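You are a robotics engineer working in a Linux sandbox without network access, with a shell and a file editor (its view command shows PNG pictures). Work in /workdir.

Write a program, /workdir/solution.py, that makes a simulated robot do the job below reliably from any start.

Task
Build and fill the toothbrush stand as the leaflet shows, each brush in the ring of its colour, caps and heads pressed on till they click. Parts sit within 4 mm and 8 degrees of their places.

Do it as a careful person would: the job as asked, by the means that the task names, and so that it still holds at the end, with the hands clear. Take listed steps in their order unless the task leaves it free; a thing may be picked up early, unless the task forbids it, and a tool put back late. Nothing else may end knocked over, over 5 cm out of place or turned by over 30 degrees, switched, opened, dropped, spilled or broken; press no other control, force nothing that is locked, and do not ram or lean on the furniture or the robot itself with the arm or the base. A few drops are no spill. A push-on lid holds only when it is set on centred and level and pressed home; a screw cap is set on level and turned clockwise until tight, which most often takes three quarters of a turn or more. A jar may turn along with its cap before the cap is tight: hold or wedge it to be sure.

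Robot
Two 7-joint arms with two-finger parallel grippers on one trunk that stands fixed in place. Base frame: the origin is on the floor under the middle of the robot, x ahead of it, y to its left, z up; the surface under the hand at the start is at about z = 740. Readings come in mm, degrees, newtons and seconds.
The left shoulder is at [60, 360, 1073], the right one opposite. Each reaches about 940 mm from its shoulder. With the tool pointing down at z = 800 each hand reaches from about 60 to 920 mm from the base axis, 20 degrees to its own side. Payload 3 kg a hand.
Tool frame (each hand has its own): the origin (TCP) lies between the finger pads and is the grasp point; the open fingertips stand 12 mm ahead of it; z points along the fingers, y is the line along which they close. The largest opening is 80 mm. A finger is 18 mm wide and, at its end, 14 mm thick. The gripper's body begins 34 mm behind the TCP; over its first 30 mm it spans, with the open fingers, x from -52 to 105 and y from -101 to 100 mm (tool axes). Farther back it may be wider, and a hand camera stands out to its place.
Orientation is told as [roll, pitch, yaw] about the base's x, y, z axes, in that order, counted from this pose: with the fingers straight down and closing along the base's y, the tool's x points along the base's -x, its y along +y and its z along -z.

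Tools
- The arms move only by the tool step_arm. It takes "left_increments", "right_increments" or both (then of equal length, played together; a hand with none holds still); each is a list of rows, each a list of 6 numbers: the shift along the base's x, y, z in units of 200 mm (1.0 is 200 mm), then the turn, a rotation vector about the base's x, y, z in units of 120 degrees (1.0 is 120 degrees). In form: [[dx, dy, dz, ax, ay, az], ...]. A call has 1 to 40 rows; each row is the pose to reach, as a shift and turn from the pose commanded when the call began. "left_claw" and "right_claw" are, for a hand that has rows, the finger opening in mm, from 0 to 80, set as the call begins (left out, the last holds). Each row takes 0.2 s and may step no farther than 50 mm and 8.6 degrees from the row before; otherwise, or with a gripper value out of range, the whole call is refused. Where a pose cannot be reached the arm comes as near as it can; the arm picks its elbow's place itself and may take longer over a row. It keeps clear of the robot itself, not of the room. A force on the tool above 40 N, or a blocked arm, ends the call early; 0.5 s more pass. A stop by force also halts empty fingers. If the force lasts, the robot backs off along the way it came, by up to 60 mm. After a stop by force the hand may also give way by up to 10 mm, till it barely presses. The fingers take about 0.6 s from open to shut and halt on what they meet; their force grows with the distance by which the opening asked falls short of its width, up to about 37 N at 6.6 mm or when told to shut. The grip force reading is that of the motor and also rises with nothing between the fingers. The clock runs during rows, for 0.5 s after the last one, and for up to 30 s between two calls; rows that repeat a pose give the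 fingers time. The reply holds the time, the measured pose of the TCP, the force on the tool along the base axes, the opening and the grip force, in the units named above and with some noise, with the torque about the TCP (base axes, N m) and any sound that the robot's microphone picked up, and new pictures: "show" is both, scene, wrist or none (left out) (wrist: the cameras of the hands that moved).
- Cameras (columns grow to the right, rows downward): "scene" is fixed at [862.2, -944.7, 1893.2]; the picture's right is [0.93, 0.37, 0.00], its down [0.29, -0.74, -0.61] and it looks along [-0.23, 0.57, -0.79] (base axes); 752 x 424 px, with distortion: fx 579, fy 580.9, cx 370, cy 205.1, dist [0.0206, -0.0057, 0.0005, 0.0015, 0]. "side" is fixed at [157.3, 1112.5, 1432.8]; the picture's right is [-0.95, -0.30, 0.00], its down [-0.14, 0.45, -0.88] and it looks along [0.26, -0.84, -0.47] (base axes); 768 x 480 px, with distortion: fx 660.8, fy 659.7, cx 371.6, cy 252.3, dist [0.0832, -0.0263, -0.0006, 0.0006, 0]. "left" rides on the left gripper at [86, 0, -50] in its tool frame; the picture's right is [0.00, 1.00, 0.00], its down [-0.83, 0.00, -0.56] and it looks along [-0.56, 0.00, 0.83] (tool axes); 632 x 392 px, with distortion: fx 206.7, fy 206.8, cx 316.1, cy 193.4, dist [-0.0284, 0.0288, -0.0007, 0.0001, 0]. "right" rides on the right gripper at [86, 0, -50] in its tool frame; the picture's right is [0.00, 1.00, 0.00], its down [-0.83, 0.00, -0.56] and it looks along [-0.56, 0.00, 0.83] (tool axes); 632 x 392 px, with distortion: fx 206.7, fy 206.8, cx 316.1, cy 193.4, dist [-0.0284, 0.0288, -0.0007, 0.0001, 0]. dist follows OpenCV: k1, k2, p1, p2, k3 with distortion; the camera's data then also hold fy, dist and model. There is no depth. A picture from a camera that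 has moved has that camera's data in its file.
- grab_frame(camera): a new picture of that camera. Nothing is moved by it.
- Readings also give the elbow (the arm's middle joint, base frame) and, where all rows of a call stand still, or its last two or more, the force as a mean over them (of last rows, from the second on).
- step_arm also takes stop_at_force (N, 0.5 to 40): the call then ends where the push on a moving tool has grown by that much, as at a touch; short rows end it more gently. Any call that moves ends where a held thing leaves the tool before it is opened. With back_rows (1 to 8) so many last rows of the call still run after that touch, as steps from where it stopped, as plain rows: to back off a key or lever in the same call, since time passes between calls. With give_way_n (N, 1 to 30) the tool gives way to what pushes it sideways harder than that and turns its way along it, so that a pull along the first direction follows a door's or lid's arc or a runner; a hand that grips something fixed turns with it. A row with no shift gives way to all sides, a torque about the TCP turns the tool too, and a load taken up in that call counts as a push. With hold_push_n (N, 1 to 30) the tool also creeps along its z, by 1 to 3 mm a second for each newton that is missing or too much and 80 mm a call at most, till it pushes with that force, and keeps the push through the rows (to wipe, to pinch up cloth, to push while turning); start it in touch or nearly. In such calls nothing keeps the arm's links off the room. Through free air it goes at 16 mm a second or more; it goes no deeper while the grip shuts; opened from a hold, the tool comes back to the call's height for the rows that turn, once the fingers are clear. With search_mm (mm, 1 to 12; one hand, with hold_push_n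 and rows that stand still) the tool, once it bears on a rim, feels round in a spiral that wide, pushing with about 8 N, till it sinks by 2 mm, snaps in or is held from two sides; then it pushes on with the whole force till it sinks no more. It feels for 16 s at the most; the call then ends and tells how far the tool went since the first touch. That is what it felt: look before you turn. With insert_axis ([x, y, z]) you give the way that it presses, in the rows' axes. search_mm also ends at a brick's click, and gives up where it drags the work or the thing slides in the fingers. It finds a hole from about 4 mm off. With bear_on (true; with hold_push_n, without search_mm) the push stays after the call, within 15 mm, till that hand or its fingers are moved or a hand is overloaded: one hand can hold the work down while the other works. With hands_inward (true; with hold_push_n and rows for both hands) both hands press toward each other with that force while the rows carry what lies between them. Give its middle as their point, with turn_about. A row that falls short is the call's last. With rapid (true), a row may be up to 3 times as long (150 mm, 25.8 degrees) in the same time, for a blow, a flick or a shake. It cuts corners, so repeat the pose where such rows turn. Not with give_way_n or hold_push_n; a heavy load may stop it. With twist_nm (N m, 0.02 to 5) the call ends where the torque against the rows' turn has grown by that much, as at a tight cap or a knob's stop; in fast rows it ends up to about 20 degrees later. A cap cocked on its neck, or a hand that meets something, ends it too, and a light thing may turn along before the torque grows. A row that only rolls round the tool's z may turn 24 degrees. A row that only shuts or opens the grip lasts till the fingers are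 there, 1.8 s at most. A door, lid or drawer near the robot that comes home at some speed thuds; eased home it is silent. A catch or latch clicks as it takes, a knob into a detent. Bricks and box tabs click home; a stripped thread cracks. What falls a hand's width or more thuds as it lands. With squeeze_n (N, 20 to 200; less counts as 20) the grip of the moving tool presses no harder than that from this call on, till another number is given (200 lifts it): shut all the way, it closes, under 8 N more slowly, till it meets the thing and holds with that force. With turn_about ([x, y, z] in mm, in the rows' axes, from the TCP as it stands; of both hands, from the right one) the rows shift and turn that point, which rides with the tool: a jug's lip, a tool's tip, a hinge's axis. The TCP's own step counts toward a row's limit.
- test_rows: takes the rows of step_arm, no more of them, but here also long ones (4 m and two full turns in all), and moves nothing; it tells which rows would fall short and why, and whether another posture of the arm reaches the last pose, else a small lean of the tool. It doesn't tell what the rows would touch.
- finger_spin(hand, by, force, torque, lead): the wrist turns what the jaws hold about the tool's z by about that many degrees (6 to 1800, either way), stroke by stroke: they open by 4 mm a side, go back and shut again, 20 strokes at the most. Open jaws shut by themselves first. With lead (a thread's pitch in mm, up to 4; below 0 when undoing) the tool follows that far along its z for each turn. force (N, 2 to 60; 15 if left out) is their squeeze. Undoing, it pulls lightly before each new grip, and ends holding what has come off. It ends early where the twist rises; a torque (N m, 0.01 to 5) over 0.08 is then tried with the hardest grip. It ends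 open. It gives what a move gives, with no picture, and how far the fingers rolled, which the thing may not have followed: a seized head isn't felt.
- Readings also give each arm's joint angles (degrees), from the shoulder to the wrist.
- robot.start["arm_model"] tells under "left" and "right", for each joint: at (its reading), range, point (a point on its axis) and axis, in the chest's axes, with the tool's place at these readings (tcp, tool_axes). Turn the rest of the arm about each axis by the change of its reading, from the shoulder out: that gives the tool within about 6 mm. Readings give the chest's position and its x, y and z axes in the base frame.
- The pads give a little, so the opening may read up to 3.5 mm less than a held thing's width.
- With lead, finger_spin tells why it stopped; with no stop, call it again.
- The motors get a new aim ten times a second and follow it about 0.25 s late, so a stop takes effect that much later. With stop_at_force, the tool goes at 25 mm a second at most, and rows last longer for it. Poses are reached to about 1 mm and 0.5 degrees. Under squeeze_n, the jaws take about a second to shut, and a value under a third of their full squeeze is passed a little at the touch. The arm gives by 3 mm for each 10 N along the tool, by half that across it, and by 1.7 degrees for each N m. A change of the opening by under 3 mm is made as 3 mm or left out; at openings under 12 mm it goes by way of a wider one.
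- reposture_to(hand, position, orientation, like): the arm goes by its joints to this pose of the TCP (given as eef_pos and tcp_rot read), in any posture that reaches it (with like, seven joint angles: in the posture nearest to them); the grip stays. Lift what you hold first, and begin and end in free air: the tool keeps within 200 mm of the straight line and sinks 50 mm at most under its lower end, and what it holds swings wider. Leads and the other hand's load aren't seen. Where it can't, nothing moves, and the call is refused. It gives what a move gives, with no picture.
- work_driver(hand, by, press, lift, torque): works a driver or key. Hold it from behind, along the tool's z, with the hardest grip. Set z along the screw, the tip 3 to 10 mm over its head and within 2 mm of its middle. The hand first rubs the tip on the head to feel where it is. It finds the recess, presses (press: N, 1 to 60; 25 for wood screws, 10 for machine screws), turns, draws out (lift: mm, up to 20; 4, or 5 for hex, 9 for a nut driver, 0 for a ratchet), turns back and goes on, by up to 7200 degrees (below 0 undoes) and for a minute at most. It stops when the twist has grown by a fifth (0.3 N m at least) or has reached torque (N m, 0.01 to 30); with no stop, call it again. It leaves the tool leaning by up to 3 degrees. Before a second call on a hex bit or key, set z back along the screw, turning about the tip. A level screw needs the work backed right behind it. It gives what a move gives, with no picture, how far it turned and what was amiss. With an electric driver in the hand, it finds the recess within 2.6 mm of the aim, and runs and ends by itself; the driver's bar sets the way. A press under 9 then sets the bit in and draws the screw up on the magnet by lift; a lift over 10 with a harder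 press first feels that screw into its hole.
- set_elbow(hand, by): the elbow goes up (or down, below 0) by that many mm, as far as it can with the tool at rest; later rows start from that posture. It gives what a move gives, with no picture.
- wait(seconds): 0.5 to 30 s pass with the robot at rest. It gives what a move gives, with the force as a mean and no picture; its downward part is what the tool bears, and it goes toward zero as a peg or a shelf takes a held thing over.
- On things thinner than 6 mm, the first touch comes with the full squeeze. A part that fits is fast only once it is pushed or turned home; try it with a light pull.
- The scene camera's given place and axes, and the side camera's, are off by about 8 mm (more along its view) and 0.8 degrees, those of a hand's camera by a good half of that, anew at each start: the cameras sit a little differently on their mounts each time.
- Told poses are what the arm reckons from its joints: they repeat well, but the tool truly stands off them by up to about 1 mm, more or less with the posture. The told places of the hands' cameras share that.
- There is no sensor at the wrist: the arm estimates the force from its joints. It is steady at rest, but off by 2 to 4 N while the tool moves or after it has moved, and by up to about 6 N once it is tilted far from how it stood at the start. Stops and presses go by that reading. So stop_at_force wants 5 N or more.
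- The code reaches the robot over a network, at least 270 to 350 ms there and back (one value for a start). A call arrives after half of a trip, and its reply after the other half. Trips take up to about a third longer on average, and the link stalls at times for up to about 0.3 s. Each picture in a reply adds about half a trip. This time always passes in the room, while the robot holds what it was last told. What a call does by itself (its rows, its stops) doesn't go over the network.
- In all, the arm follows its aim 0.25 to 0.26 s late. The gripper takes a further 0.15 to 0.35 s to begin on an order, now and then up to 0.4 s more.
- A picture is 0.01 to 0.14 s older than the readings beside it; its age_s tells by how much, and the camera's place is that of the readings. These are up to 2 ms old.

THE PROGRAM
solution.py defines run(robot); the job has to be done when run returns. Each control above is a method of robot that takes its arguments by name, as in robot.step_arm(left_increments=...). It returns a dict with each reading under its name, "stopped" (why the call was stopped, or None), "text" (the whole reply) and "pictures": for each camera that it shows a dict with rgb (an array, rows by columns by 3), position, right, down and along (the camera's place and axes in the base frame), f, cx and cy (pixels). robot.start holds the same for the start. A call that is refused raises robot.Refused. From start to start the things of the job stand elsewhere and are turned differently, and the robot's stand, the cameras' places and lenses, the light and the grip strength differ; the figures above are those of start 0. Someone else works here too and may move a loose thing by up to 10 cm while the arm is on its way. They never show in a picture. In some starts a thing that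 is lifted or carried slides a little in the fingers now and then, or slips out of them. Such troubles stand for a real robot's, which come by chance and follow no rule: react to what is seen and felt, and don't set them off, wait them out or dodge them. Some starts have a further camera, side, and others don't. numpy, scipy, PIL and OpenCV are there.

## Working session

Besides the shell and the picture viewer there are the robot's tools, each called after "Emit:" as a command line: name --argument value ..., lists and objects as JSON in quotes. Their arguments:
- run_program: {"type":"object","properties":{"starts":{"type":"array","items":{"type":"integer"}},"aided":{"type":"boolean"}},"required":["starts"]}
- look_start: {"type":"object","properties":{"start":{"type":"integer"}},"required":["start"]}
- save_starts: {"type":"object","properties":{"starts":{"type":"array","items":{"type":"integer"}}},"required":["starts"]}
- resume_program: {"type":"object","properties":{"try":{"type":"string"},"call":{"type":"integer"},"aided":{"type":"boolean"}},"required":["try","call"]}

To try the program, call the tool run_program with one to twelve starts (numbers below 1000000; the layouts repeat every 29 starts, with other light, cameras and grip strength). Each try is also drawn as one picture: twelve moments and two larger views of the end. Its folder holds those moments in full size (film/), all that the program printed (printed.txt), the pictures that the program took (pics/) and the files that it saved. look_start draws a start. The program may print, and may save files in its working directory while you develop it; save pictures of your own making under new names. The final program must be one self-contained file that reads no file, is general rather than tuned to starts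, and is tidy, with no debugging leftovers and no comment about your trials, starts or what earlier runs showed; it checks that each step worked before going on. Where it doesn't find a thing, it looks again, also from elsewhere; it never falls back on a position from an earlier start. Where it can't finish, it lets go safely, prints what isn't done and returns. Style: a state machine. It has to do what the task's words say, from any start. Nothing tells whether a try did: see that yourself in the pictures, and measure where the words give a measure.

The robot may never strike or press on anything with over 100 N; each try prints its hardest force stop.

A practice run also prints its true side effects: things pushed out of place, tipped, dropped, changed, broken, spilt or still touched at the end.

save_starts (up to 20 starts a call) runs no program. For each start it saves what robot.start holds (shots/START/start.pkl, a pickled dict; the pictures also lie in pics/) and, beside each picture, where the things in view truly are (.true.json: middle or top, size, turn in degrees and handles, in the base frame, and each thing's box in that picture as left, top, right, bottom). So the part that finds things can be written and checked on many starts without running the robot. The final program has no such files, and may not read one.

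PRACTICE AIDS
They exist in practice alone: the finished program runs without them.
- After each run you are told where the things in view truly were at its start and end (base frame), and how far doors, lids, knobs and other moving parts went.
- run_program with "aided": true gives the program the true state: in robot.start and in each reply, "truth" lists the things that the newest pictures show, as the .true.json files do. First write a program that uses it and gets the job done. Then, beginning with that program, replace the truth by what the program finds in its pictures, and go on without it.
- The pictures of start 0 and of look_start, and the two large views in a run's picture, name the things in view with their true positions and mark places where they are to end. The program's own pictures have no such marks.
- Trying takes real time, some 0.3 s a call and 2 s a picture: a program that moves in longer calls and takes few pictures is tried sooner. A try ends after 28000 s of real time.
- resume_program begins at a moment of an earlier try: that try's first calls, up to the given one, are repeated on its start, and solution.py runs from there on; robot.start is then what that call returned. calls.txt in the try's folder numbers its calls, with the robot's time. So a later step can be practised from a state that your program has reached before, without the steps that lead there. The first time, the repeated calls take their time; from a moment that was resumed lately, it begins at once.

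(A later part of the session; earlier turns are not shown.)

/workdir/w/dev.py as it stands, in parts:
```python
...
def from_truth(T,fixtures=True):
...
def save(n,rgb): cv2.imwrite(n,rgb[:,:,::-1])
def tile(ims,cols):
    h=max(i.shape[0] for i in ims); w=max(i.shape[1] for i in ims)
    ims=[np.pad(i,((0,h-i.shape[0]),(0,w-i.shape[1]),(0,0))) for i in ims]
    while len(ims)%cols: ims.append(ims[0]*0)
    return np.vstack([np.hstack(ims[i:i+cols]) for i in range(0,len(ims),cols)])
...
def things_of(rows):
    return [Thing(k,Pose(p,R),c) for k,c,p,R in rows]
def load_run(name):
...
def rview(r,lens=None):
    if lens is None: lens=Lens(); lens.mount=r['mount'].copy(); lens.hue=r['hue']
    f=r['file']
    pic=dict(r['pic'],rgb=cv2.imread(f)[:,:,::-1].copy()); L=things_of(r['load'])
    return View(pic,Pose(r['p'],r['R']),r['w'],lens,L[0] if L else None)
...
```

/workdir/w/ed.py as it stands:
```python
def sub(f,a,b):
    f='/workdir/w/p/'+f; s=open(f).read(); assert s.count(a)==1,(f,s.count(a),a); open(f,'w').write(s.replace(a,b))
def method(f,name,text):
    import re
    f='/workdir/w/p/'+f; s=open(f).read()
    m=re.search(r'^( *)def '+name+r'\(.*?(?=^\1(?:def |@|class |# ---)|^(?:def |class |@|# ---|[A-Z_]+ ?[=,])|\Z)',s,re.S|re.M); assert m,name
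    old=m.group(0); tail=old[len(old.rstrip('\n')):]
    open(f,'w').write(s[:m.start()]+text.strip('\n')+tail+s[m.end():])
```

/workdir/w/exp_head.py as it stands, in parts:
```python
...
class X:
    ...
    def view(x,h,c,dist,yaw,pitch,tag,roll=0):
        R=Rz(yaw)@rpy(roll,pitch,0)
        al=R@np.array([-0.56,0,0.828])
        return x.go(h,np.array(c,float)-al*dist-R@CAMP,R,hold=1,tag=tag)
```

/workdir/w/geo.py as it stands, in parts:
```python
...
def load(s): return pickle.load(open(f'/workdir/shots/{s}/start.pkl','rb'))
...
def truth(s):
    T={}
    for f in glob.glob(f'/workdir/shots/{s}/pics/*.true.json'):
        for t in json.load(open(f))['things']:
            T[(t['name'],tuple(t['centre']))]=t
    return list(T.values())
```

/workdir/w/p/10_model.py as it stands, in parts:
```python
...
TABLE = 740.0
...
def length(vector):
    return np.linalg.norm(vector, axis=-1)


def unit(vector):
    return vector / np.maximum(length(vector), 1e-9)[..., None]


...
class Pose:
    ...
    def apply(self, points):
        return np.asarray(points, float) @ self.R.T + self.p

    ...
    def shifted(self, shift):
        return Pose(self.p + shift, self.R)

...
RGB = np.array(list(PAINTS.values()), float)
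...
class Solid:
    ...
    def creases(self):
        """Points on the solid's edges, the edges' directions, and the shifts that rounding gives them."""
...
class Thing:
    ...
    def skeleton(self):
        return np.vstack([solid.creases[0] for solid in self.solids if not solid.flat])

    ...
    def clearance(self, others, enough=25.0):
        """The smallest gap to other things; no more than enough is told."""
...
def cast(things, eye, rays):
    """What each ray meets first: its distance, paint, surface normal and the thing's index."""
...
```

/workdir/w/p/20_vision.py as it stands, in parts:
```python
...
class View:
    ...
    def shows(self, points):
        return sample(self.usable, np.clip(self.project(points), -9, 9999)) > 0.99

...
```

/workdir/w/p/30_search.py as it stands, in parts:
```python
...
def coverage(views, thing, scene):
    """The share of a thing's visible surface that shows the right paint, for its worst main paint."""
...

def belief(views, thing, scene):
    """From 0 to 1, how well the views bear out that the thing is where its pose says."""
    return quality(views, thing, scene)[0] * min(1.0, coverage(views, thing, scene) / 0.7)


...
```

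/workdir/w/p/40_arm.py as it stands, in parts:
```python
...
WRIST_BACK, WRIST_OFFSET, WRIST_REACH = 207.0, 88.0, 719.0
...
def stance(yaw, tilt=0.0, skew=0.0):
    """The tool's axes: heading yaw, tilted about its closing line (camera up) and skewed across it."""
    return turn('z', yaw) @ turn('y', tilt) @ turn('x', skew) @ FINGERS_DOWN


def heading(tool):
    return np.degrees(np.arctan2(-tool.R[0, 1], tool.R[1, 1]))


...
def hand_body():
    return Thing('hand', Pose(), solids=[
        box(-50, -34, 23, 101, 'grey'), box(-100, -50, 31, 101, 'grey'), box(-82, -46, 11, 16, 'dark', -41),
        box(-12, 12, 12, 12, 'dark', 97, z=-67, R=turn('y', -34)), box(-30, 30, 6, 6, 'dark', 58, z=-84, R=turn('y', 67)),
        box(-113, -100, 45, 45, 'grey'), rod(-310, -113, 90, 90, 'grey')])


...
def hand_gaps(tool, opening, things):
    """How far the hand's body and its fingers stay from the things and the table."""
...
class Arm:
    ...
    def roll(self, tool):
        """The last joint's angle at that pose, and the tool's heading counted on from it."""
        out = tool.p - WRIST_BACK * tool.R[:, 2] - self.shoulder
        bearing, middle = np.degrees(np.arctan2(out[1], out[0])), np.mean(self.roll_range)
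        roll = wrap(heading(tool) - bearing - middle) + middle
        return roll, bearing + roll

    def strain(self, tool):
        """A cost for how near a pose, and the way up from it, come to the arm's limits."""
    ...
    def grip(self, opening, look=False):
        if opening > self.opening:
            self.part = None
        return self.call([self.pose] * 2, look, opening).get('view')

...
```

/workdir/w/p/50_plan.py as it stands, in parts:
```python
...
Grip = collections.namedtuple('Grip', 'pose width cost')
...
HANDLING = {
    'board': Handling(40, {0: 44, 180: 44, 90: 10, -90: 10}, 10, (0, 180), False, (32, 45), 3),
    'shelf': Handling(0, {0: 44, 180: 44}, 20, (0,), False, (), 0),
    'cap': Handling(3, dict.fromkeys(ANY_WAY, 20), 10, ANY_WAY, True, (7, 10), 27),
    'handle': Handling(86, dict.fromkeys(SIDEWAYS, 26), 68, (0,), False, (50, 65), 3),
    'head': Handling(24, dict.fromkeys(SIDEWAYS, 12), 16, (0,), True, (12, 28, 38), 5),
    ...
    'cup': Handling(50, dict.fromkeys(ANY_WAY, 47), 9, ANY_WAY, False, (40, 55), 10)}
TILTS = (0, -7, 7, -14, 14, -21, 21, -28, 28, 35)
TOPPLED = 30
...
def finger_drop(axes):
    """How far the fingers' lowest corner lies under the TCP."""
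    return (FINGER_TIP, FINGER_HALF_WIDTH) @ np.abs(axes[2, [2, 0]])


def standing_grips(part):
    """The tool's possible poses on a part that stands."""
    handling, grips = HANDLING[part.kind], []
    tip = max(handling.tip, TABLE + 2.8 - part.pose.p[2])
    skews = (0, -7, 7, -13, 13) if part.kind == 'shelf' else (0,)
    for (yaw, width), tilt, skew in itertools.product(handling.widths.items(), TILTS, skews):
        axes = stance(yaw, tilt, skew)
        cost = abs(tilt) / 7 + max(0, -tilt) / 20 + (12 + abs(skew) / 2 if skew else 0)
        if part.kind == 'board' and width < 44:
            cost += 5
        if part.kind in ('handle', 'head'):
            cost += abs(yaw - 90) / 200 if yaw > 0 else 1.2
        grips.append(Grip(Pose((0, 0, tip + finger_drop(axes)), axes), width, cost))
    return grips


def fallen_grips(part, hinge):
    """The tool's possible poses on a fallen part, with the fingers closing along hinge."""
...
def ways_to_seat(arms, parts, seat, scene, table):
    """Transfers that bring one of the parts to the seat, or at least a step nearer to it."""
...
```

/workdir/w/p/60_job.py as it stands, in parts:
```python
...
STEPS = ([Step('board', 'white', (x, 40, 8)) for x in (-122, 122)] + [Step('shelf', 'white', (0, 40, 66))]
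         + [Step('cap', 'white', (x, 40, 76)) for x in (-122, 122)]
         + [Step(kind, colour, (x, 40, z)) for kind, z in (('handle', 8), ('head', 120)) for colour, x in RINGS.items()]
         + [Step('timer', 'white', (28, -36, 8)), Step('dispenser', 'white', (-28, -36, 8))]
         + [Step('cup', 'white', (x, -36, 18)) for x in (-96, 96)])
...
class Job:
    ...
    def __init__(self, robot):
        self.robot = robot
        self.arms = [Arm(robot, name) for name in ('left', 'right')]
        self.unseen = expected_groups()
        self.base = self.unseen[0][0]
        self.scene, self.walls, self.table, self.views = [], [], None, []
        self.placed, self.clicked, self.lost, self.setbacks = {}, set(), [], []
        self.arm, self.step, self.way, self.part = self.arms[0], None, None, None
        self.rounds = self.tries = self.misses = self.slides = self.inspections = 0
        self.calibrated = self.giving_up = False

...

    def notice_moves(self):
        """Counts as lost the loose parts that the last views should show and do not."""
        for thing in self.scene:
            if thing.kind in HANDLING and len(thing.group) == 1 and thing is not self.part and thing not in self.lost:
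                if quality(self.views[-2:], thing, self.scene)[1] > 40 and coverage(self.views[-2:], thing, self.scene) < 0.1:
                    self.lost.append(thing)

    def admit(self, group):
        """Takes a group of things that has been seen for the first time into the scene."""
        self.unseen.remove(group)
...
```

```bash
cd /workdir/w; python3 - <<'E'
from ed import *
sub('30_search.py','''def belief(views, thing, scene):''','''def is_gone(view, thing, scene):
    """Whether a view has a near and open sight of a thing's place and does not show it there."""
    top = thing.pose.apply([(0, 0, thing.skeleton[:, 2].max())])
    if length(top[0] - view.eye) > 350 or view.shows(thing.points).mean() < 0.9:
        return False
    return cast(scene, view.eye, unit(top - view.eye))[3][0] == scene.index(thing) and coverage([view], thing, scene) < 0.1


def belief(views, thing, scene):''')
method('60_job.py','notice_moves','''
    def notice_moves(self):
        """Counts as lost, once each, the loose parts that the last view should show and does not."""
        for thing in self.scene:
            if thing.kind in HANDLING and len(thing.group) == 1 and thing not in (self.part, *self.lost, *self.doubted):
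                if is_gone(self.views[-1], thing, self.scene):
                    self.lost.append(thing)
                    self.doubted.append(thing)
''')
sub('60_job.py',"self.placed, self.clicked, self.lost, self.setbacks = {}, set(), [], []","self.placed, self.clicked, self.lost, self.doubted, self.setbacks = {}, set(), [], [], []")
E
cat > t13.py <<'E'
from dev import *
a=b=c=0
for run in sys.argv[1:]:
    R=load_run(run)
    for n,r in R.items():
        if r['state'] not in ('approach','verify'): continue
        v=rview(r); S=things_of(r['scene'])
        for t in S:
            if t.kind in ('cup','cap','timer','dispenser') and t.pose.p[2]<742:
                if is_gone(v,t,S): print('false',run,n,t.kind,length(t.centre-v.eye))
                P=t.pose; t.pose=P.shifted((45,-45,0)); a+=is_gone(v,t,S); t.pose=P; b+=1
print(a,b)
E
python3 t13.py 015_start101 015_start107 014_start102 014_start104; grep -E "SHIFT|^== (missed|release|lower)" ../runs/015_start101/log.txt | cut -c1-110; cat s3.py
```

```text
98 857
== lower #60 ('board', 'white', -122) height 12.5 err(tool) [  0.    0.2 -12.5] heard False
== release #61 ('board', 'white', -122) height -0.4 err(tool) [-0.2  0.4  0.4] heard False
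  SHIFT [ 0.   0.  -0.9] r[ 0.  0. -0.]
== lower #78 ('board', 'white', 122) height 12.2 err(tool) [  0.3   0.3 -12.2] heard False
== release #79 ('board', 'white', 122) height 0.5 err(tool) [ 0.1  0.6 -0.5] heard False
== lower #109 ('shelf', 'white', 0) height 21.7 err(tool) [  0.1  -0.3 -21.7] heard False
== release #110 ('shelf', 'white', 0) height 0.0 err(tool) [-0.3  0.2 -0. ] heard False
== lower #124 ('cap', 'white', -122) height 11.7 err(tool) [ -0.2   0.1 -11.7] heard False
== release #126 ('cap', 'white', -122) height -1.2 err(tool) [-0.9 -0.7  1.2] heard True
  SHIFT [-0.6 -0.   0.8] r[ 0.  -2.4  0. ]
== lower #143 ('cap', 'white', 122) height 11.1 err(tool) [  0.1  -0.1 -11.1] heard False
== release #145 ('cap', 'white', 122) height -1.1 err(tool) [-1.9 -1.7  1.1] heard True
== lower #163 ('handle', 'pink', -78.0) height 70.1 err(tool) [  0.1   0.3 -70.1] heard False
== release #164 ('handle', 'pink', -78.0) height 0.2 err(tool) [ 0.3 -0.3 -0.2] heard False
== lower #181 ('handle', 'green', -26.0) height 70.0 err(tool) [  0.1   0.4 -70. ] heard False
== release #182 ('handle', 'green', -26.0) height 0.2 err(tool) [ 0.6  0.5 -0.2] heard False
== lower #216 ('handle', 'blue', 26.0) height 71.2 err(tool) [  0.3  -0.4 -71.2] heard False
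== release #217 ('handle', 'blue', 26.0) height -0.0 err(tool) [-0.4 -0.3  0. ] heard False
== lower #233 ('handle', 'orange', 78.0) height 70.5 err(tool) [ -0.    0.3 -70.5] heard False
== release #234 ('handle', 'orange', 78.0) height -0.1 err(tool) [-0.8 -0.4  0.1] heard False
== lower #250 ('head', 'pink', -78.0) height 17.9 err(tool) [ -0.1   0.4 -17.9] heard False
== release #252 ('head', 'pink', -78.0) height 0.1 err(tool) [-3.4  0.6 -0.1] heard True
  SHIFT [-0.  -0.   2.7] r[ 0. -0.  0.]
== lower #269 ('head', 'green', -26.0) height 18.0 err(tool) [  0.1   0.2 -18. ] heard False
== release #271 ('head', 'green', -26.0) height -0.2 err(tool) [0.  1.5 0.2] heard True
== lower #287 ('head', 'blue', 26.0) height 18.6 err(tool) [ -0.1  -0.  -18.6] heard False
== release #289 ('head', 'blue', 26.0) height 0.5 err(tool) [-3.3  0.3 -0.5] heard True
== lower #304 ('head', 'orange', 78.0) height 17.7 err(tool) [ -0.3  -0.1 -17.7] heard False
== release #306 ('head', 'orange', 78.0) height -0.0 err(tool) [-0.4  1.1  0. ] heard True
== lower #321 ('timer', 'white', 28) height 12.2 err(tool) [ -0.1   0.3 -12.2] heard False
== release #322 ('timer', 'white', 28) height -0.0 err(tool) [-0.5 -0.5  0. ] heard False
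  SHIFT [0. 0. 2.] r[-0.  0. -0.]
== lower #341 ('dispenser', 'white', -28) height 12.2 err(tool) [  0.   -0.4 -12.2] heard False
== release #342 ('dispenser', 'white', -28) height 0.0 err(tool) [-0.3 -1.3 -0. ] heard False
  SHIFT [ 0.3 -0.  -1. ] r[ 0.   0.8 -0. ]
== lower #360 ('cup', 'white', -96) height 10.5 err(tool) [ -0.2   0.1 -10.5] heard False
== release #361 ('cup', 'white', -96) height 0.8 err(tool) [-0.9  0.3 -0.8] heard False
== lower #378 ('cup', 'white', 96) height 11.1 err(tool) [  0.2  -0.3 -11.1] heard False
== release #379 ('cup', 'white', 96) height -0.1 err(tool) [-0.2 -0.   0.1] heard False
from dev import *
NK={v:k for k,v in KN.items()}
HT=dict(board=78,shelf=10,cap=14,handle=128,head=64,timer=68,dispenser=98,cup=70)
def true_of(r,t):
    c=t.pose.apply((0,0,HT[t.kind]/2)); T=[x for x in r['truth'] or () if x['name'].endswith(t.kind) and length(np.array(x['centre'])-c)<25]
    return (T[0],c) if T else (None,c)
if __name__=='__main__':
  for run in sys.argv[1:]:
    R=load_run(run); print(run)
    for r in R.values():
        if r['load']:
            t=things_of(r['load'])[0]; T,c=true_of(r,t)
            if T:
                d=(np.array(T['centre'])-c)@stance(heading(Pose(r['p'],r['R'])))
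                if length(d)>1.7 or abs(T['tilt']-t.pose.lean)>1.2: print('  ',r['n'],r['state'],t.kind,d.round(1),'tilt',T['tilt'],round(t.pose.lean,1),'w',r['w'])
```

```bash
cd /workdir/w; cat > t10.py <<'E'
from dev import *
import geo
class R: pass
LF={(s%29):[d for d in pickle.load(open(f'det{s}.pkl','rb')) if d[0]=='leaflet'][0] for s in range(100,112)}
class FT:
    def __init__(s,xs): s.low,s.high=np.array([xs-50,-700.]),np.array([xs+670,700.])
    def room(s,p): return np.minimum(p[:,:2]-s.low,s.high-(200,0)-p[:,:2]).min(1)
def setup(s):
    r=R(); r.start=geo.load(s); arms=[Arm(r,'left'),Arm(r,'right')]; S=from_truth(geo.truth(s))
    if s in LF: S.append(Thing('leaflet',Pose(LF[s][2],LF[s][3])))
    return arms,S,FT(min(t.pose.p[0] for t in S))
if __name__=='__main__':
  for s in map(int,sys.argv[1:]):
    arms,S,table=setup(s); t0=time.time()
    base=[t for t in S if t.kind=='base'][0]; done=[]; line=''
    for k,c,place in STEPS:
        seat=base.pose*Pose(place); P=[t for t in S if (t.kind,t.colour)==(k,c) and t not in done]
        if not P: line+=' ?'; continue
        W=sorted(ways_to_seat(arms,P,seat,S,table),key=lambda w:w.cost); w=W[0] if W else None; p=w.part if w else P[0]
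        line+=f' {k[:2]}'+(f'{"" if w.to_seat else "*"}{w.arm.name[0].upper()}{w.cost:.0f}' if w else '!!!')
        p.pose=seat; done.append(p)
    print(s,line,round(time.time()-t0),flush=True)
E
(python3 t10.py $(seq 0 14) > o1.txt & python3 t10.py $(seq 15 28) > o2.txt; wait; cat o1.txt o2.txt)
```

```text
0  boR1 boL0 shL1 caL6 caL4 haR2 haR3 haR1 haR1 heR3 heR4 heR2 heR2 tiL4 diR2 cuL2 cuR1 11
1  boR0 boL0 shL3 caR4 caL4 haR2 haR3 haR1 haR1 heR3 heR3 heR2 heR2 tiR3 diR1 cuR2 cuL1 12
2  boL0 boL0 shL0 caL4 caR4 haR2 haR2 haR1 haR1 heR3 heR2 heR2 heR3 tiR3 diR1 cuL1 cuL1 11
3  boL0 boL0 shL1 caL4 caL4 haR2 haR3 haR1 haR1 heR3 heR2 heR2 heR2 tiL3 diL1 cuL1 cuL1 12
4  boR1 boL0 shL0 caR4 caL4 haR2 haR3 haR1 haR1 heR3 heR2 heR3 heR2 tiR3 diL1 cuL2 cuL1 12
5  boL0 boL0 shL0 caL4 caL4 haR2 haR3 haR2 haR5 heR3 heR2 heR5 heR6 tiR3 diR1 cuR2 cuL2 10
6  boR1 boL0 shL19 caR5 caL4 haR2 haR3 haR1 haR1 heR3 heR3 heR5 heR3 tiR3 diR1 cuL1 cuL1 12
7  boL11 boR10 sh!!! caL8 caR7 haR11 haR11 haR5 haR5 heR10 heR6 heR6 heR4 tiR3 diR1 cuL2 cuR1 19
8  boL0 boL4 shL5 caL4 caR5 haR2 haR2 haR1 haR1 heR3 heR2 heR2 heR2 tiR3 diR1 cuL1 cuL1 11
9  boL0 boR1 shL0 caL4 caL6 haR2 haR3 haR1 haR1 heR3 heR2 heR2 heR2 tiR3 diR1 cuL1 cuR2 10
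10  boR1 boR1 shL1 caL5 caR6 haR2 haR2 haR1 haR1 heR3 heR2 heR2 heR2 tiR3 diR1 cuL1 cuL1 11
11  boL0 boL0 shL0 caL4 caL5 haR2 haR3 haR2 haR2 heR3 heR2 heR2 heR2 tiR3 diR1 cuR2 cuL2 12
12  boL0 boL0 shL0 caL4 caL4 haR2 haR2 haR1 haR1 heR3 heR2 heR2 heR2 tiR3 diR1 cuL1 cuL2 12
13  boR5 boL0 shL0 caR6 caL4 haR2 haR3 haR1 haR1 heR3 heR2 heR3 heR2 tiL4 diL1 cuL5 cuL1 14
14  boL0 boL0 shL0 caL4 caL5 haR2 haR2 haR1 haR1 heR3 heR2 heR2 heR2 tiR3 diR1 cuL1 cuR1 14
15  boL0 boR1 shL9 caL4 caR6 haR2 haR2 haR1 haR1 heR3 heR2 heR2 heR2 tiR3 diR1 cuL1 cuR2 11
16  boL0 boL0 shL0 caL4 caR7 haR2 haR3 haR1 haR1 heR3 heR2 heR2 heR2 tiR3 diR1 cuL1 cuL2 13
17  boL0 boL4 shL0 caL4 caL7 haR2 haR2 haR1 haR1 heR4 heR2 heR2 heR2 tiR3 diR1 cuL1 cuL1 11
18  boL0 boL0 shL0 caL4 caL4 haR2 haR3 haR1 haR1 heR3 heR2 heR3 heR2 tiR5 diL1 cuL2 cuL1 14
19  boR5 boR1 shL23 caL7 caR6 haR4 haR2 haR1 haR1 heR5 heR2 heR2 heR2 tiR3 diR1 cuL1 cuL3 11
20  boL0 boL0 shL1 caL4 caL7 haR2 haR4 haR2 haR4 heR3 heR3 heR2 heR4 ti*R13 diR2 cuR2 cuL2 26
21  boL0 boL0 shL0 caL4 caL8 haR6 haR4 haR1 haR1 heL5 heR2 heR2 heR2 tiR3 diL1 cuL1 cuL1 11
22  boL0 boL2 shL0 caL4 caR9 haR2 haR3 haR1 haR1 heR3 heR2 heR2 heR2 tiR3 diR1 cuL2 cuR2 15
23  boL0 boL0 shL0 caL4 caL4 haR2 haR2 haR1 haR1 heR4 heR2 heR2 heR3 tiR3 diR1 cuL1 cuL1 12
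24  boL0 boL1 shL1 caL6 ca!!! haR2 haR3 haR1 haR1 heR3 heR2 heR2 heR2 tiR3 diR1 cuL1 cu*L8 28
25  boL3 boL0 shL0 caL6 caL4 haR2 haR3 haR1 haR1 heR3 heR2 heR3 heR2 tiL4 diR2 cuL2 cuL1 11
26  boL0 boL0 shL0 caL4 caL4 haR1 haR2 haR1 haR1 heR3 heR2 heR2 heR2 tiR3 diR1 cuL1 cuL1 11
27  boL0 boL3 shL2 caL4 caL7 haR2 haR2 haR1 haR1 heR3 heR2 heR2 heR2 tiR3 diR1 cuL1 cuL3 11
28  boL0 boL10 shL1 caL6 caR8 haR3 haR4 haR1 haR2 heR4 heR3 heR4 heR2 tiR3 diR1 cuL1 cuR2 11
```

```bash
cd /workdir/w; cat > lay2.py <<'E'
from t10 import *
ims=[]
for s in map(int,sys.argv[1:]):
    arms,S,table=setup(s); im=np.full((520,760,3),255,np.uint8)
    P=lambda p:np.round(np.c_[380-p[:,1]*.5,520-p[:,0]*.5+10]).astype(np.int32)
    for t in S:
        for so in t.solids: cv2.polylines(im,[cv2.convexHull(P(t.pose.apply(so.creases[0])))],True,tuple(int(c) for c in RGB[so.paint]*.8),1)
        if t.kind in('base','shelf'): cv2.putText(im,f'{t.kind} {t.pose.p[0]:.0f},{t.pose.p[1]:.0f} y{t.pose.yaw:.0f}',tuple(P(t.pose.p[None])[0]-(60,50)),0,.45,(200,0,0))
    for a in arms: cv2.circle(im,tuple(P(a.shoulder[None])[0]),5,(0,0,255),-1)
    cv2.putText(im,str(s),(5,20),0,.7,(0,0,0)); ims.append(im)
save('a.png',tile(ims,2))
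E
python3 lay2.py 7 24 6 19
```

```text
(no output)
```

View /workdir/w/a.png

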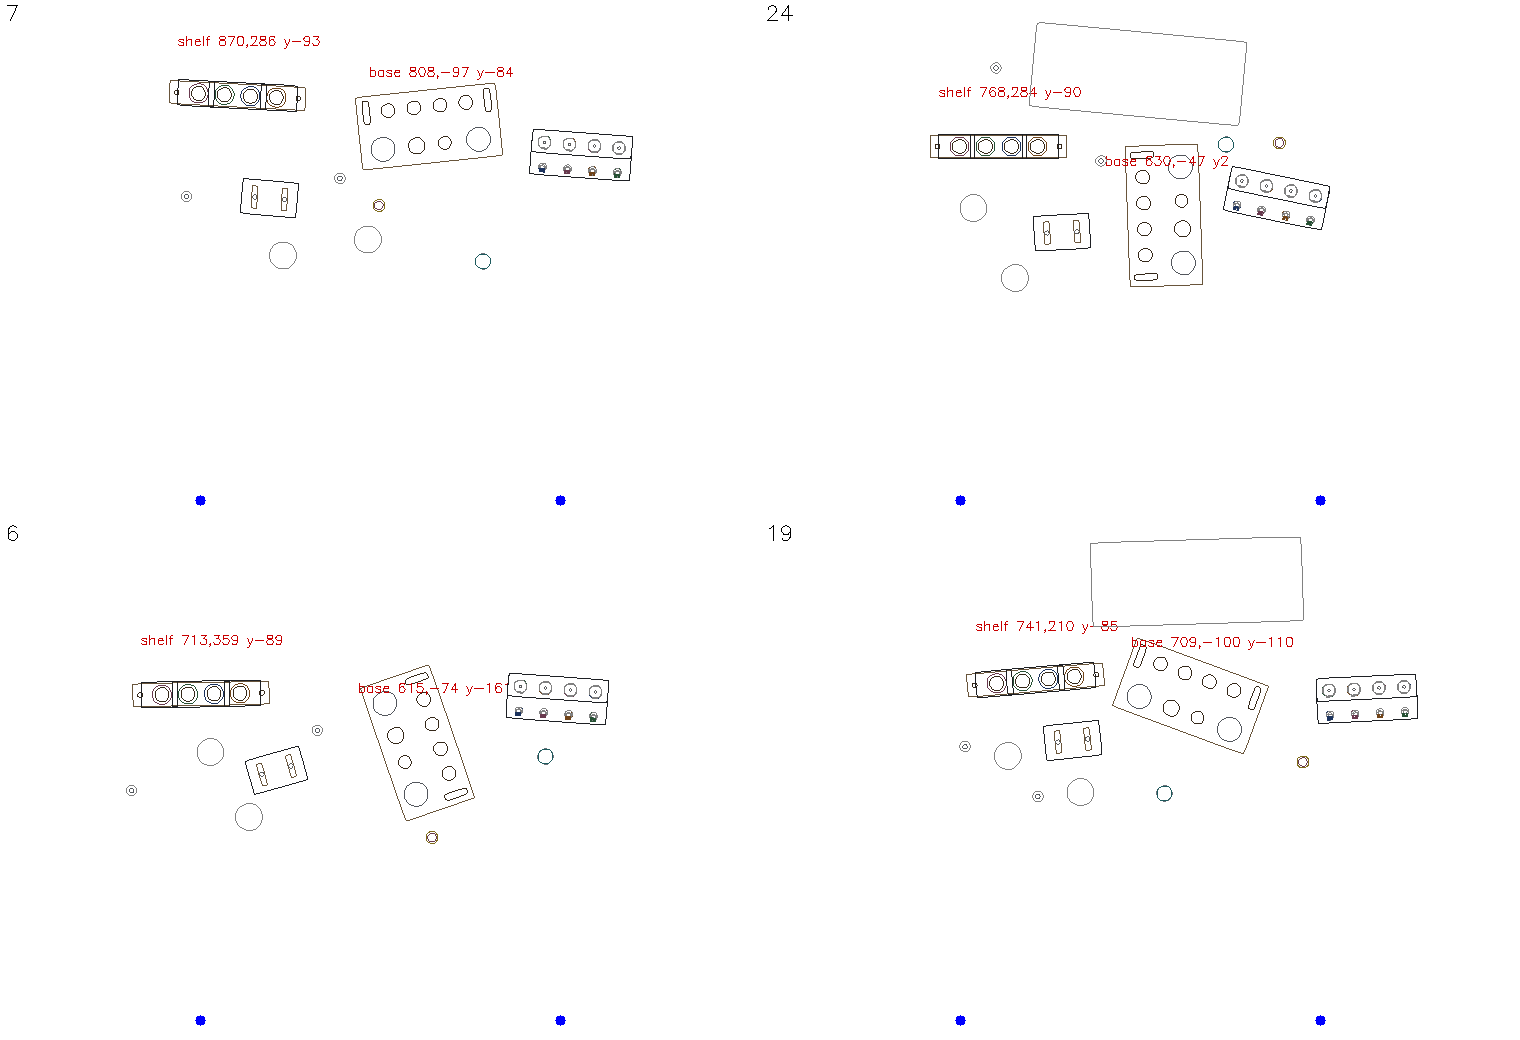

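```bash
cd /workdir/w; python3 - <<'E'
from ed import *
sub('50_plan.py',"TILTS = (0, -7, 7, -14, 14, -21, 21, -28, 28, 35)","TILTS = range(-28, 50, 7)")
method('50_plan.py','standing_grips','''
def standing_grips(part):
    """The tool's possible poses on a part that stands. The shelf may also be taken off its middle or askew."""
    handling, grips, is_shelf = HANDLING[part.kind], [], part.kind == 'shelf'
    tip = max(handling.tip, TABLE + 2.8 - part.pose.p[2])
    skews = (0, -7, 7, -13, 13) if is_shelf and part.pose.p[2] > TABLE + 10 else (0,)
    offsets = (0, -30, 30, -75, 75) if is_shelf else (0,)
    for (yaw, width), tilt, skew, offset in itertools.product(handling.widths.items(), TILTS, skews, offsets):
        axes = stance(yaw, tilt, skew)
        cost = abs(tilt) / 7 + max(0, -tilt) / 20 + (12 + abs(skew) / 2 if skew else 0) + abs(offset) / 12
        if part.kind == 'board' and width < 44:
            cost += 5
        if part.kind in ('handle', 'head'):
            cost += abs(yaw - 90) / 200 if yaw > 0 else 1.2
        grips.append(Grip(Pose((offset, 0, tip + finger_drop(axes)), axes), width, cost))
    return grips
''')
E
cat > t14.py <<'E'
from t10 import *
def desc(w):
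    a,b=w.part.pose*w.grip.pose,w.end.pose*w.grip.pose
    return f'{w.arm.name[0]} c{w.cost:.1f} grip{w.grip.pose.p} gc{w.grip.cost:.1f} h{heading(a):.0f}>{heading(b):.0f} slant{180-a.lean:.0f} skew{np.degrees(np.arcsin(a.R[2,1])):.0f} strain {w.arm.strain(a):.1f} {w.arm.strain(b):.1f} end{w.end.pose.p} {w.end.spin}'
if __name__=='__main__':
 for a in sys.argv[1:]:
    s,i=map(int,a.split(':')); arms,S,table=setup(s); base=[t for t in S if t.kind=='base'][0]; done=[]
    for j,(k,c,place) in enumerate(STEPS[:i+1]):
        seat=base.pose*Pose(place); P=sorted([t for t in S if (t.kind,t.colour)==(k,c) and t not in done],key=lambda t:t.pose.p[0])
        if j<i: P[0].pose=seat; done.append(P[0])
    t0=time.time(); W=sorted(ways_to_seat(arms,P,seat,S,table),key=lambda w:w.cost); print(a,len(W),round(time.time()-t0))
    for w in W[:3]: print('  ',desc(w),np.round(hand_gaps(w.part.pose*w.grip.pose,w.opening,[t for t in S if t is not w.part]),1),np.round(hand_gaps(w.end.pose*w.grip.pose,w.opening,[t for t in S if t is not w.part]),1))
E
python3 t14.py 6:2 19:2 7:2 24:4 15:2 8:2 28:1 7:0 7:5 20:13
```

```text
6:2 30 0
   l c5.2 grip[-30.    0.   12.4] gc2.5 h91>19 slant0 skew0 strain 0.0 0.0 end[ 628.02 -111.82  806.  ] 0 [5.9 8.8] [25. 25.]
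   l c5.4 grip[-30.    0.   12.4] gc2.5 h-89>-161 slant0 skew0 strain 0.0 0.0 end[ 628.02 -111.82  806.  ] 0 [5.9 8.8] [25. 25.]
   l c6.1 grip[-30.    0.   13.4] gc3.5 h91>19 slant7 skew0 strain 0.0 0.9 end[ 628.02 -111.82  806.  ] 0 [10.1 10. ] [25. 25.]
19:2 30 3
   l c22.8 grip[-30.     0.    13.31] gc19.4 h-84>-109 slant10 skew7 strain 0.0 3.2 end[ 746.59 -113.68  806.  ] 0 [17.   7.6] [25. 25.]
   l c22.8 grip[ 0.    0.   12.08] gc18.5 h-85>-110 slant13 skew13 strain 0.0 2.7 end[ 746.59 -113.68  806.  ] 0 [22.5  4.3] [25. 25.]
   l c23.6 grip[ 0.    0.   14.72] gc18.5 h98>73 slant22 skew-7 strain 1.0 4.0 end[ 746.59 -113.68  806.  ] 0 [20.1  7.7] [25. 25.]
7:2 1 0
   l c37.5 grip[-75.     0.    14.89] gc30.1 h-87>-78 slant31 skew11 strain 2.5 2.8 end[847.78 -92.82 806.  ] 0 [25.   3.1] [15.9 25. ]
24:4 0 12
15:2 30 0
   l c7.1 grip[-30.    0.   13.4] gc3.9 h-88>-85 slant7 skew0 strain 0.0 3.2 end[ 737.85 -121.51  806.  ] 0 [25. 10.] [25. 25.]
   l c7.3 grip[-30.     0.    14.21] gc5.2 h-88>-85 slant14 skew0 strain 0.0 2.0 end[ 737.85 -121.51  806.  ] 0 [25.  11.3] [23.1 25. ]
   l c7.7 grip[-30.    0.   14.8] gc6.5 h-88>-85 slant21 skew0 strain 0.0 1.0 end[ 737.85 -121.51  806.  ] 0 [25.  11.3] [16.1 25. ]
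8:2 30 0
   l c2.6 grip[30.   0.  12.4] gc2.5 h-88>-79 slant0 skew0 strain 0.0 0.0 end[666.27 -21.37 806.  ] 0 [17.1  8.8] [25. 25.]
   l c3.6 grip[30.   0.  13.4] gc3.5 h-88>-79 slant7 skew0 strain 0.0 0.0 end[666.27 -21.37 806.  ] 0 [24.4 10. ] [25. 25.]
   l c5.2 grip[30.   0.  13.4] gc3.9 h-88>-79 slant7 skew0 strain 0.0 0.0 end[666.27 -21.37 806.  ] 0 [11.1  8.4] [25. 25.]
28:1 13 0
   l c10.0 grip[ 0.    0.   55.17] gc5.4 h-80>-83 slant28 skew0 strain 0.0 2.8 end[ 737.57 -148.22  748.  ] 0 [ 9.4 18.1] [25. 25.]
   r c11.0 grip[ 0.   0.  54.8] gc8.0 h-170>-173 slant21 skew0 strain 2.1 0.0 end[ 737.57 -148.22  748.  ] 0 [18.8 25. ] [25. 25.]
   r c11.9 grip[ 0.    0.   55.17] gc9.0 h-170>-173 slant28 skew0 strain 1.0 0.0 end[ 737.57 -148.22  748.  ] 0 [12.2 25. ] [25. 25.]
7:0 78 2
   l c11.3 grip[ 0.    0.   55.32] gc10.0 h175>-174 slant35 skew0 strain 0.0 0.4 end[835.03  28.51 748.  ] 0 [13.2 15.6] [25. 25.]
   l c11.4 grip[ 0.    0.   55.32] gc10.0 h175>-174 slant35 skew0 strain 0.0 0.4 end[835.03  28.51 748.  ] 0 [12.9 15.4] [25. 25.]
   l c11.5 grip[ 0.    0.   55.17] gc9.0 h175>-174 slant28 skew0 strain 0.0 1.3 end[835.03  28.51 748.  ] 0 [12.  15.1] [25. 25.]
7:5 31 3
   r c11.2 grip[  0.     0.   101.32] gc6.2 h176>-174 slant35 skew0 strain 0.0 0.0 end[839.63 -15.25 748.  ] 0 [10.5  3.1] [25.   4.2]
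   r c12.0 grip[  0.     0.   101.17] gc5.2 h176>-174 slant28 skew0 strain 0.0 1.0 end[839.63 -15.25 748.  ] 0 [9.  2.1] [25.   4.3]
   r c12.0 grip[  0.     0.   101.17] gc5.4 h-4>6 slant28 skew0 strain 0.0 1.0 end[839.63 -15.25 748.  ] 0 [9.  2.1] [25.   4.3]
20:13 10 16
   r c13.2 grip[ 0.   0.  62.4] gc0.0 h-19>0 slant0 skew0 strain 0.0 0.0 end[496. 170. 740.] None [16.5 25. ] [25.  21.4]
   r c13.2 grip[ 0.   0.  62.4] gc0.0 h-19>0 slant0 skew0 strain 0.0 0.0 end[586. 140. 740.] None [16.5 25. ] [25. 25.]
   r c13.2 grip[ 0.   0.  62.4] gc0.0 h-19>-30 slant0 skew0 strain 0.0 0.0 end[496. 170. 740.] None [16.5 25. ] [25. 25.]
```

```bash
cd /workdir/w; python3 - <<'E'
from t10 import *
for s in range(29):
    arms,S,table=setup(s); base=[t for t in S if t.kind=='base'][0]; p=base.pose.apply((0,40,0))
    print(s,round(min(length((p-a.shoulder)[:2]) for a in arms)),end=' | ')
print()
arms,S,table=setup(24); cap=max([t for t in S if t.kind=='cap'],key=lambda t:t.pose.p[0]); O=[t for t in S if t is not cap and t.kind!='shelf']
lf=[t for t in S if t.kind=='leaflet'][0]; print(cap.pose.p,lf.pose.p,lf.pose.yaw,lf.pose.apply([(-210,0,0),(210,0,0)]))
cap.pose=Pose(cap.pose.p)
for yaw in range(-180,180,15):
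  for tilt in range(-35,64,7):
    ax=stance(yaw,tilt); tool=cap.pose*Pose((0,0,3+finger_drop(ax)),ax); st=arms[0].strain(tool)
    if st<99:
        g=hand_gaps(tool,40,O)
        if g[0]>-8: print(yaw,tilt,round(st,1),np.round(g,1),np.round(hand_gaps(tool,40,[lf]),1),round(arms[0].roll(tool)[0]))
E
```

```text
0 501 | 1 567 | 2 476 | 3 545 | 4 538 | 5 626 | 6 620 | 7 832 | 8 694 | 9 545 | 10 539 | 11 532 | 12 577 | 13 682 | 14 604 | 15 718 | 16 525 | 17 714 | 18 604 | 19 729 | 20 714 | 21 683 | 22 527 | 23 621 | 24 669 | 25 614 | 26 601 | 27 667 | 28 742 | 
[925. 289. 740.] [830.83  12.61 740.  ] -95.36375680532073 [[ 850.46  221.69  740.  ]
 [ 811.2  -196.47  740.  ]]
-30 -35 3.1 [1.2 3. ] [1.2 3. ] -29
-15 -35 2.6 [-7.8  3. ] [-7.8  3. ] -12
165 35 3.4 [-7.8  3. ] [-7.8  3. ] -192
165 42 3.7 [-8.  3.] [-8.  3.] -192
165 49 4.3 [-7.7  3. ] [-7.7  3. ] -193
165 56 5.2 [-7.1  3. ] [-6.9  3. ] -193
```

Emit:
look_start --start 24

```text
t: 0.0
left_eef_pos: [592.7, 232.8, 1042.5]
left_tcp_rot: [0.0, 0.0, 0.0]
left_wrist_force: [0.0, 0.0, 0.0]
left_moment: [0.0, 0.0, 0.0]
left_width: 80.0
left_grasp_force: 0.1
left_joint angles: [8.4, 1.7, 5.0, 120.9, -0.2, 57.4, 13.5]
left_elbow: [148.9, 340.1, 1386.1]
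right_eef_pos: [550.4, -292.4, 990.3]
right_tcp_rot: [0.0, 0.0, 0.0]
right_wrist_force: [0.0, 0.0, 0.0]
right_moment: [0.0, 0.0, 0.0]
right_width: 80.0
right_grasp_force: 0.2
right_joint angles: [5.1, -2.9, 2.7, 134.9, 0.2, 48.0, 7.7]
right_elbow: [126.1, -350.3, 1392.9]
chest position: [0.0, 0.0, 1072.7]
chest axes: [[1.0, 0.0, 0.0], [0.0, 1.0, 0.0], [0.0, 0.0, 1.0]]
pictures: runs/016_start24/pics/000_scene.png, runs/016_start24/pics/000_right.png, runs/016_start24/pics/000_left.png, runs/016_start24/pics/000_side.png
```

```bash
cd /workdir/w; python3 - <<'E'
import cv2,numpy as np
a=cv2.imread('/workdir/shots/24/pics/000_scene.png'); b=cv2.imread('/workdir/shots/24/pics/000_side.png')
f=lambda i:cv2.resize(i,None,fx=1.7,fy=1.7,interpolation=cv2.INTER_CUBIC)
a=f(a)
if b is not None:
    b=f(b); w=max(a.shape[1],b.shape[1]); a=np.vstack([np.pad(i,((0,0),(0,w-i.shape[1]),(0,0))) for i in (a,b)])
cv2.imwrite('a.png',a)
E
```

```text
(no output)
```

View /workdir/w/a.png

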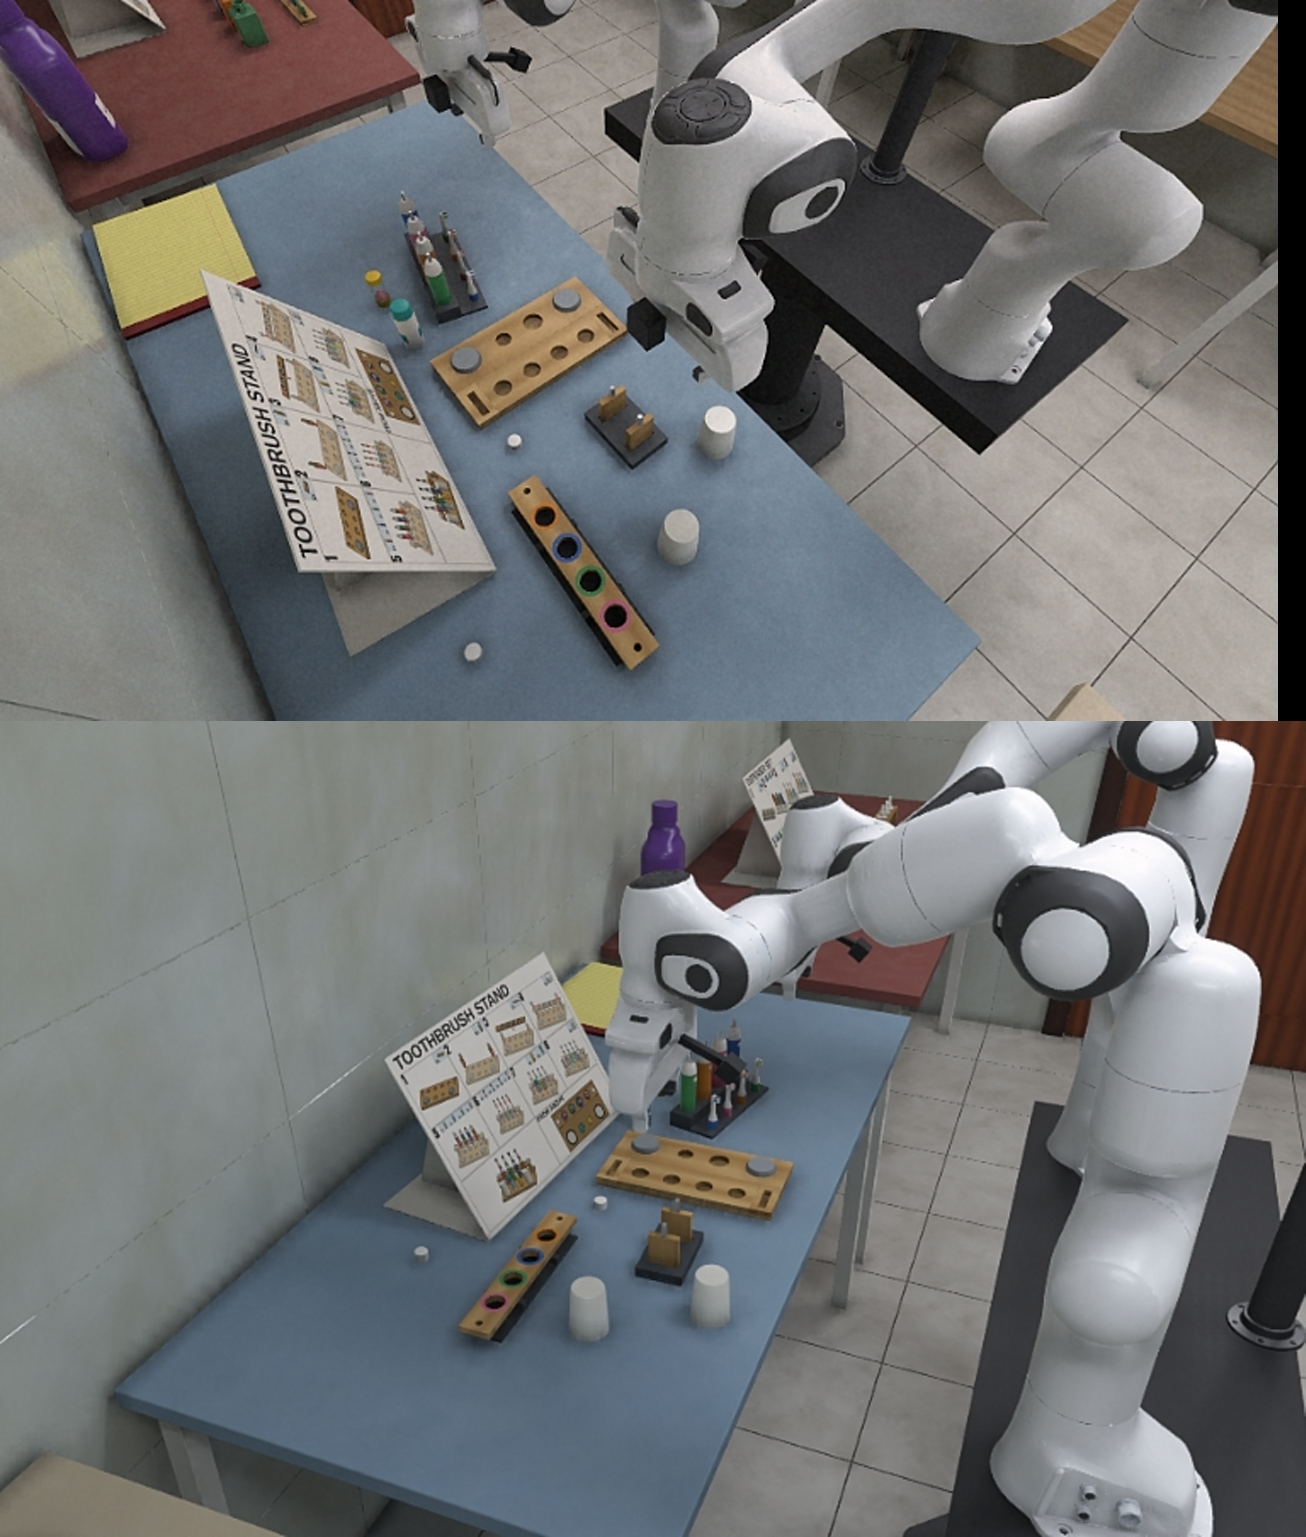

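```bash
cd /workdir/w; python3 - <<'E'
from t10 import *
arms,S,table=setup(24); cap=max([t for t in S if t.kind=='cap'],key=lambda t:t.pose.p[0]); O=[t for t in S if t is not cap and t.kind!='shelf']
lf=[t for t in S if t.kind=='leaflet'][0]; cap.pose=Pose(cap.pose.p); a=arms[0]; print(a.roll_range,arms[1].roll_range)
def spare(tool):
    out = tool.p - WRIST_BACK * tool.R[:, 2] - a.shoulder; along = out @ tool.R[:, 2]
    return WRIST_REACH - np.hypot(length(out - along * tool.R[:, 2]) - WRIST_OFFSET, along)
def lfgap(tool):
    b=hand_body(); b.pose=tool; return b.clearance([lf])
for yaws,tilts in ((range(-60,-10,5),(-25,-28,-31,-33,-35)),(range(115,175,5),(28,35,42,49,56))):
  print('      ',*[f'{t:^22}' for t in tilts])
  for yaw in yaws:
    row=[]
    for tilt in tilts:
      ax=stance(yaw,tilt); tool=cap.pose*Pose((0,0,3+finger_drop(ax)),ax)
      row.append(f'sp{spare(tool):4.0f} g{hand_gaps(tool,40,O)[0]:5.1f} lf{lfgap(tool):4.0f} |')
    print(f'{yaw:4d}',round(a.roll(tool)[0]),*row)
E
```

```text
[np.float64(-209.0), np.float64(119.0)] [np.float64(-119.0), np.float64(209.0)]
                -25                    -28                    -31                    -33                    -35          
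 -60 -62 sp -30 g 21.3 lf  25 | sp -27 g 15.6 lf  25 | sp -24 g  9.8 lf  25 | sp -22 g  5.9 lf  25 | sp -21 g  2.1 lf  25 |
 -55 -57 sp -25 g 21.3 lf  25 | sp -21 g 15.6 lf  25 | sp -18 g  9.8 lf  25 | sp -16 g  5.9 lf  25 | sp -14 g  2.1 lf  25 |
 -50 -51 sp -20 g 18.9 lf  19 | sp -16 g 15.6 lf  21 | sp -13 g  9.8 lf  23 | sp -10 g  5.9 lf  24 | sp  -8 g  2.1 lf  25 |
 -45 -46 sp -16 g 12.5 lf  13 | sp -12 g 14.6 lf  15 | sp  -8 g  9.8 lf  17 | sp  -5 g  5.9 lf  18 | sp  -3 g  2.1 lf  19 |
 -40 -40 sp -13 g  5.9 lf   6 | sp  -8 g  8.0 lf   8 | sp  -4 g  9.8 lf  10 | sp  -1 g  5.9 lf  11 | sp   1 g  2.1 lf  13 |
 -35 -35 sp  -9 g  1.1 lf   1 | sp  -4 g  2.8 lf   3 | sp  -0 g  4.3 lf   4 | sp   3 g  5.2 lf   5 | sp   5 g  2.1 lf   6 |
 -30 -29 sp  -7 g -4.7 lf  -5 | sp  -2 g -3.1 lf  -3 | sp   3 g -1.2 lf  -1 | sp   6 g  0.0 lf   0 | sp   8 g  1.2 lf   1 |
 -25 -23 sp  -5 g -7.7 lf  -8 | sp   1 g -7.0 lf  -7 | sp   5 g -6.1 lf  -6 | sp   8 g -5.5 lf  -6 | sp  10 g -4.5 lf  -5 |
 -20 -18 sp  -3 g -7.3 lf  -7 | sp   2 g -7.4 lf  -7 | sp   7 g -8.0 lf  -8 | sp  10 g -7.6 lf  -8 | sp  12 g -7.1 lf  -7 |
 -15 -12 sp  -2 g-11.4 lf -11 | sp   4 g -9.6 lf -10 | sp   8 g -7.5 lf  -7 | sp  11 g -7.7 lf  -8 | sp  13 g -7.8 lf  -8 |
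                 28                     35                     42                     49                     56          
 115 109 sp -33 g 15.3 lf  15 | sp -28 g 22.4 lf  22 | sp -25 g 17.6 lf  25 | sp -23 g  8.9 lf  25 | sp -23 g  0.0 lf  25 |
 120 114 sp -27 g 20.3 lf  20 | sp -21 g 24.6 lf  25 | sp -16 g 17.6 lf  25 | sp -14 g  8.9 lf  25 | sp -13 g  0.0 lf  25 |
 125 120 sp -21 g 25.0 lf  25 | sp -14 g 25.0 lf  25 | sp  -9 g 17.6 lf  25 | sp  -5 g  8.9 lf  25 | sp  -4 g  0.0 lf  25 |
 130 125 sp -16 g 21.0 lf  21 | sp  -8 g 25.0 lf  25 | sp  -2 g 17.6 lf  25 | sp   2 g  8.9 lf  25 | sp   4 g  0.0 lf  25 |
 135 131 sp -12 g 14.6 lf  15 | sp  -3 g 19.3 lf  19 | sp   3 g 17.6 lf  24 | sp   8 g  8.9 lf  25 | sp  10 g  0.0 lf  25 |
 140 -223 sp  -8 g  8.0 lf   8 | sp   1 g 12.8 lf  13 | sp   8 g 17.1 lf  17 | sp  12 g  8.9 lf  21 | sp  15 g  0.0 lf  24 |
 145 -217 sp  -4 g  2.8 lf   3 | sp   5 g  6.3 lf   6 | sp  12 g 10.6 lf  11 | sp  16 g  8.9 lf  14 | sp  18 g -3.8 lf  18 |
 150 -211 sp  -2 g -3.1 lf  -3 | sp   8 g  1.2 lf   1 | sp  15 g  4.4 lf   4 | sp  18 g  8.0 lf   8 | sp  20 g -5.3 lf  11 |
 155 -205 sp   1 g -7.0 lf  -7 | sp  10 g -4.5 lf  -5 | sp  17 g -0.9 lf  -1 | sp  20 g  1.8 lf   2 | sp  21 g -6.4 lf   5 |
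 160 -199 sp   2 g -7.4 lf  -7 | sp  12 g -7.1 lf  -7 | sp  18 g -5.2 lf  -5 | sp  21 g -3.6 lf  -4 | sp  20 g -7.0 lf  -1 |
 165 -193 sp   4 g -9.6 lf -10 | sp  13 g -7.8 lf  -8 | sp  19 g -8.0 lf  -8 | sp  21 g -7.7 lf  -8 | sp  19 g -7.1 lf  -7 |
 170 -187 sp   4 g-13.4 lf -13 | sp  14 g -8.3 lf  -8 | sp  19 g -7.2 lf  -7 | sp  21 g -7.5 lf  -7 | sp  17 g -7.2 lf  -7 |
```

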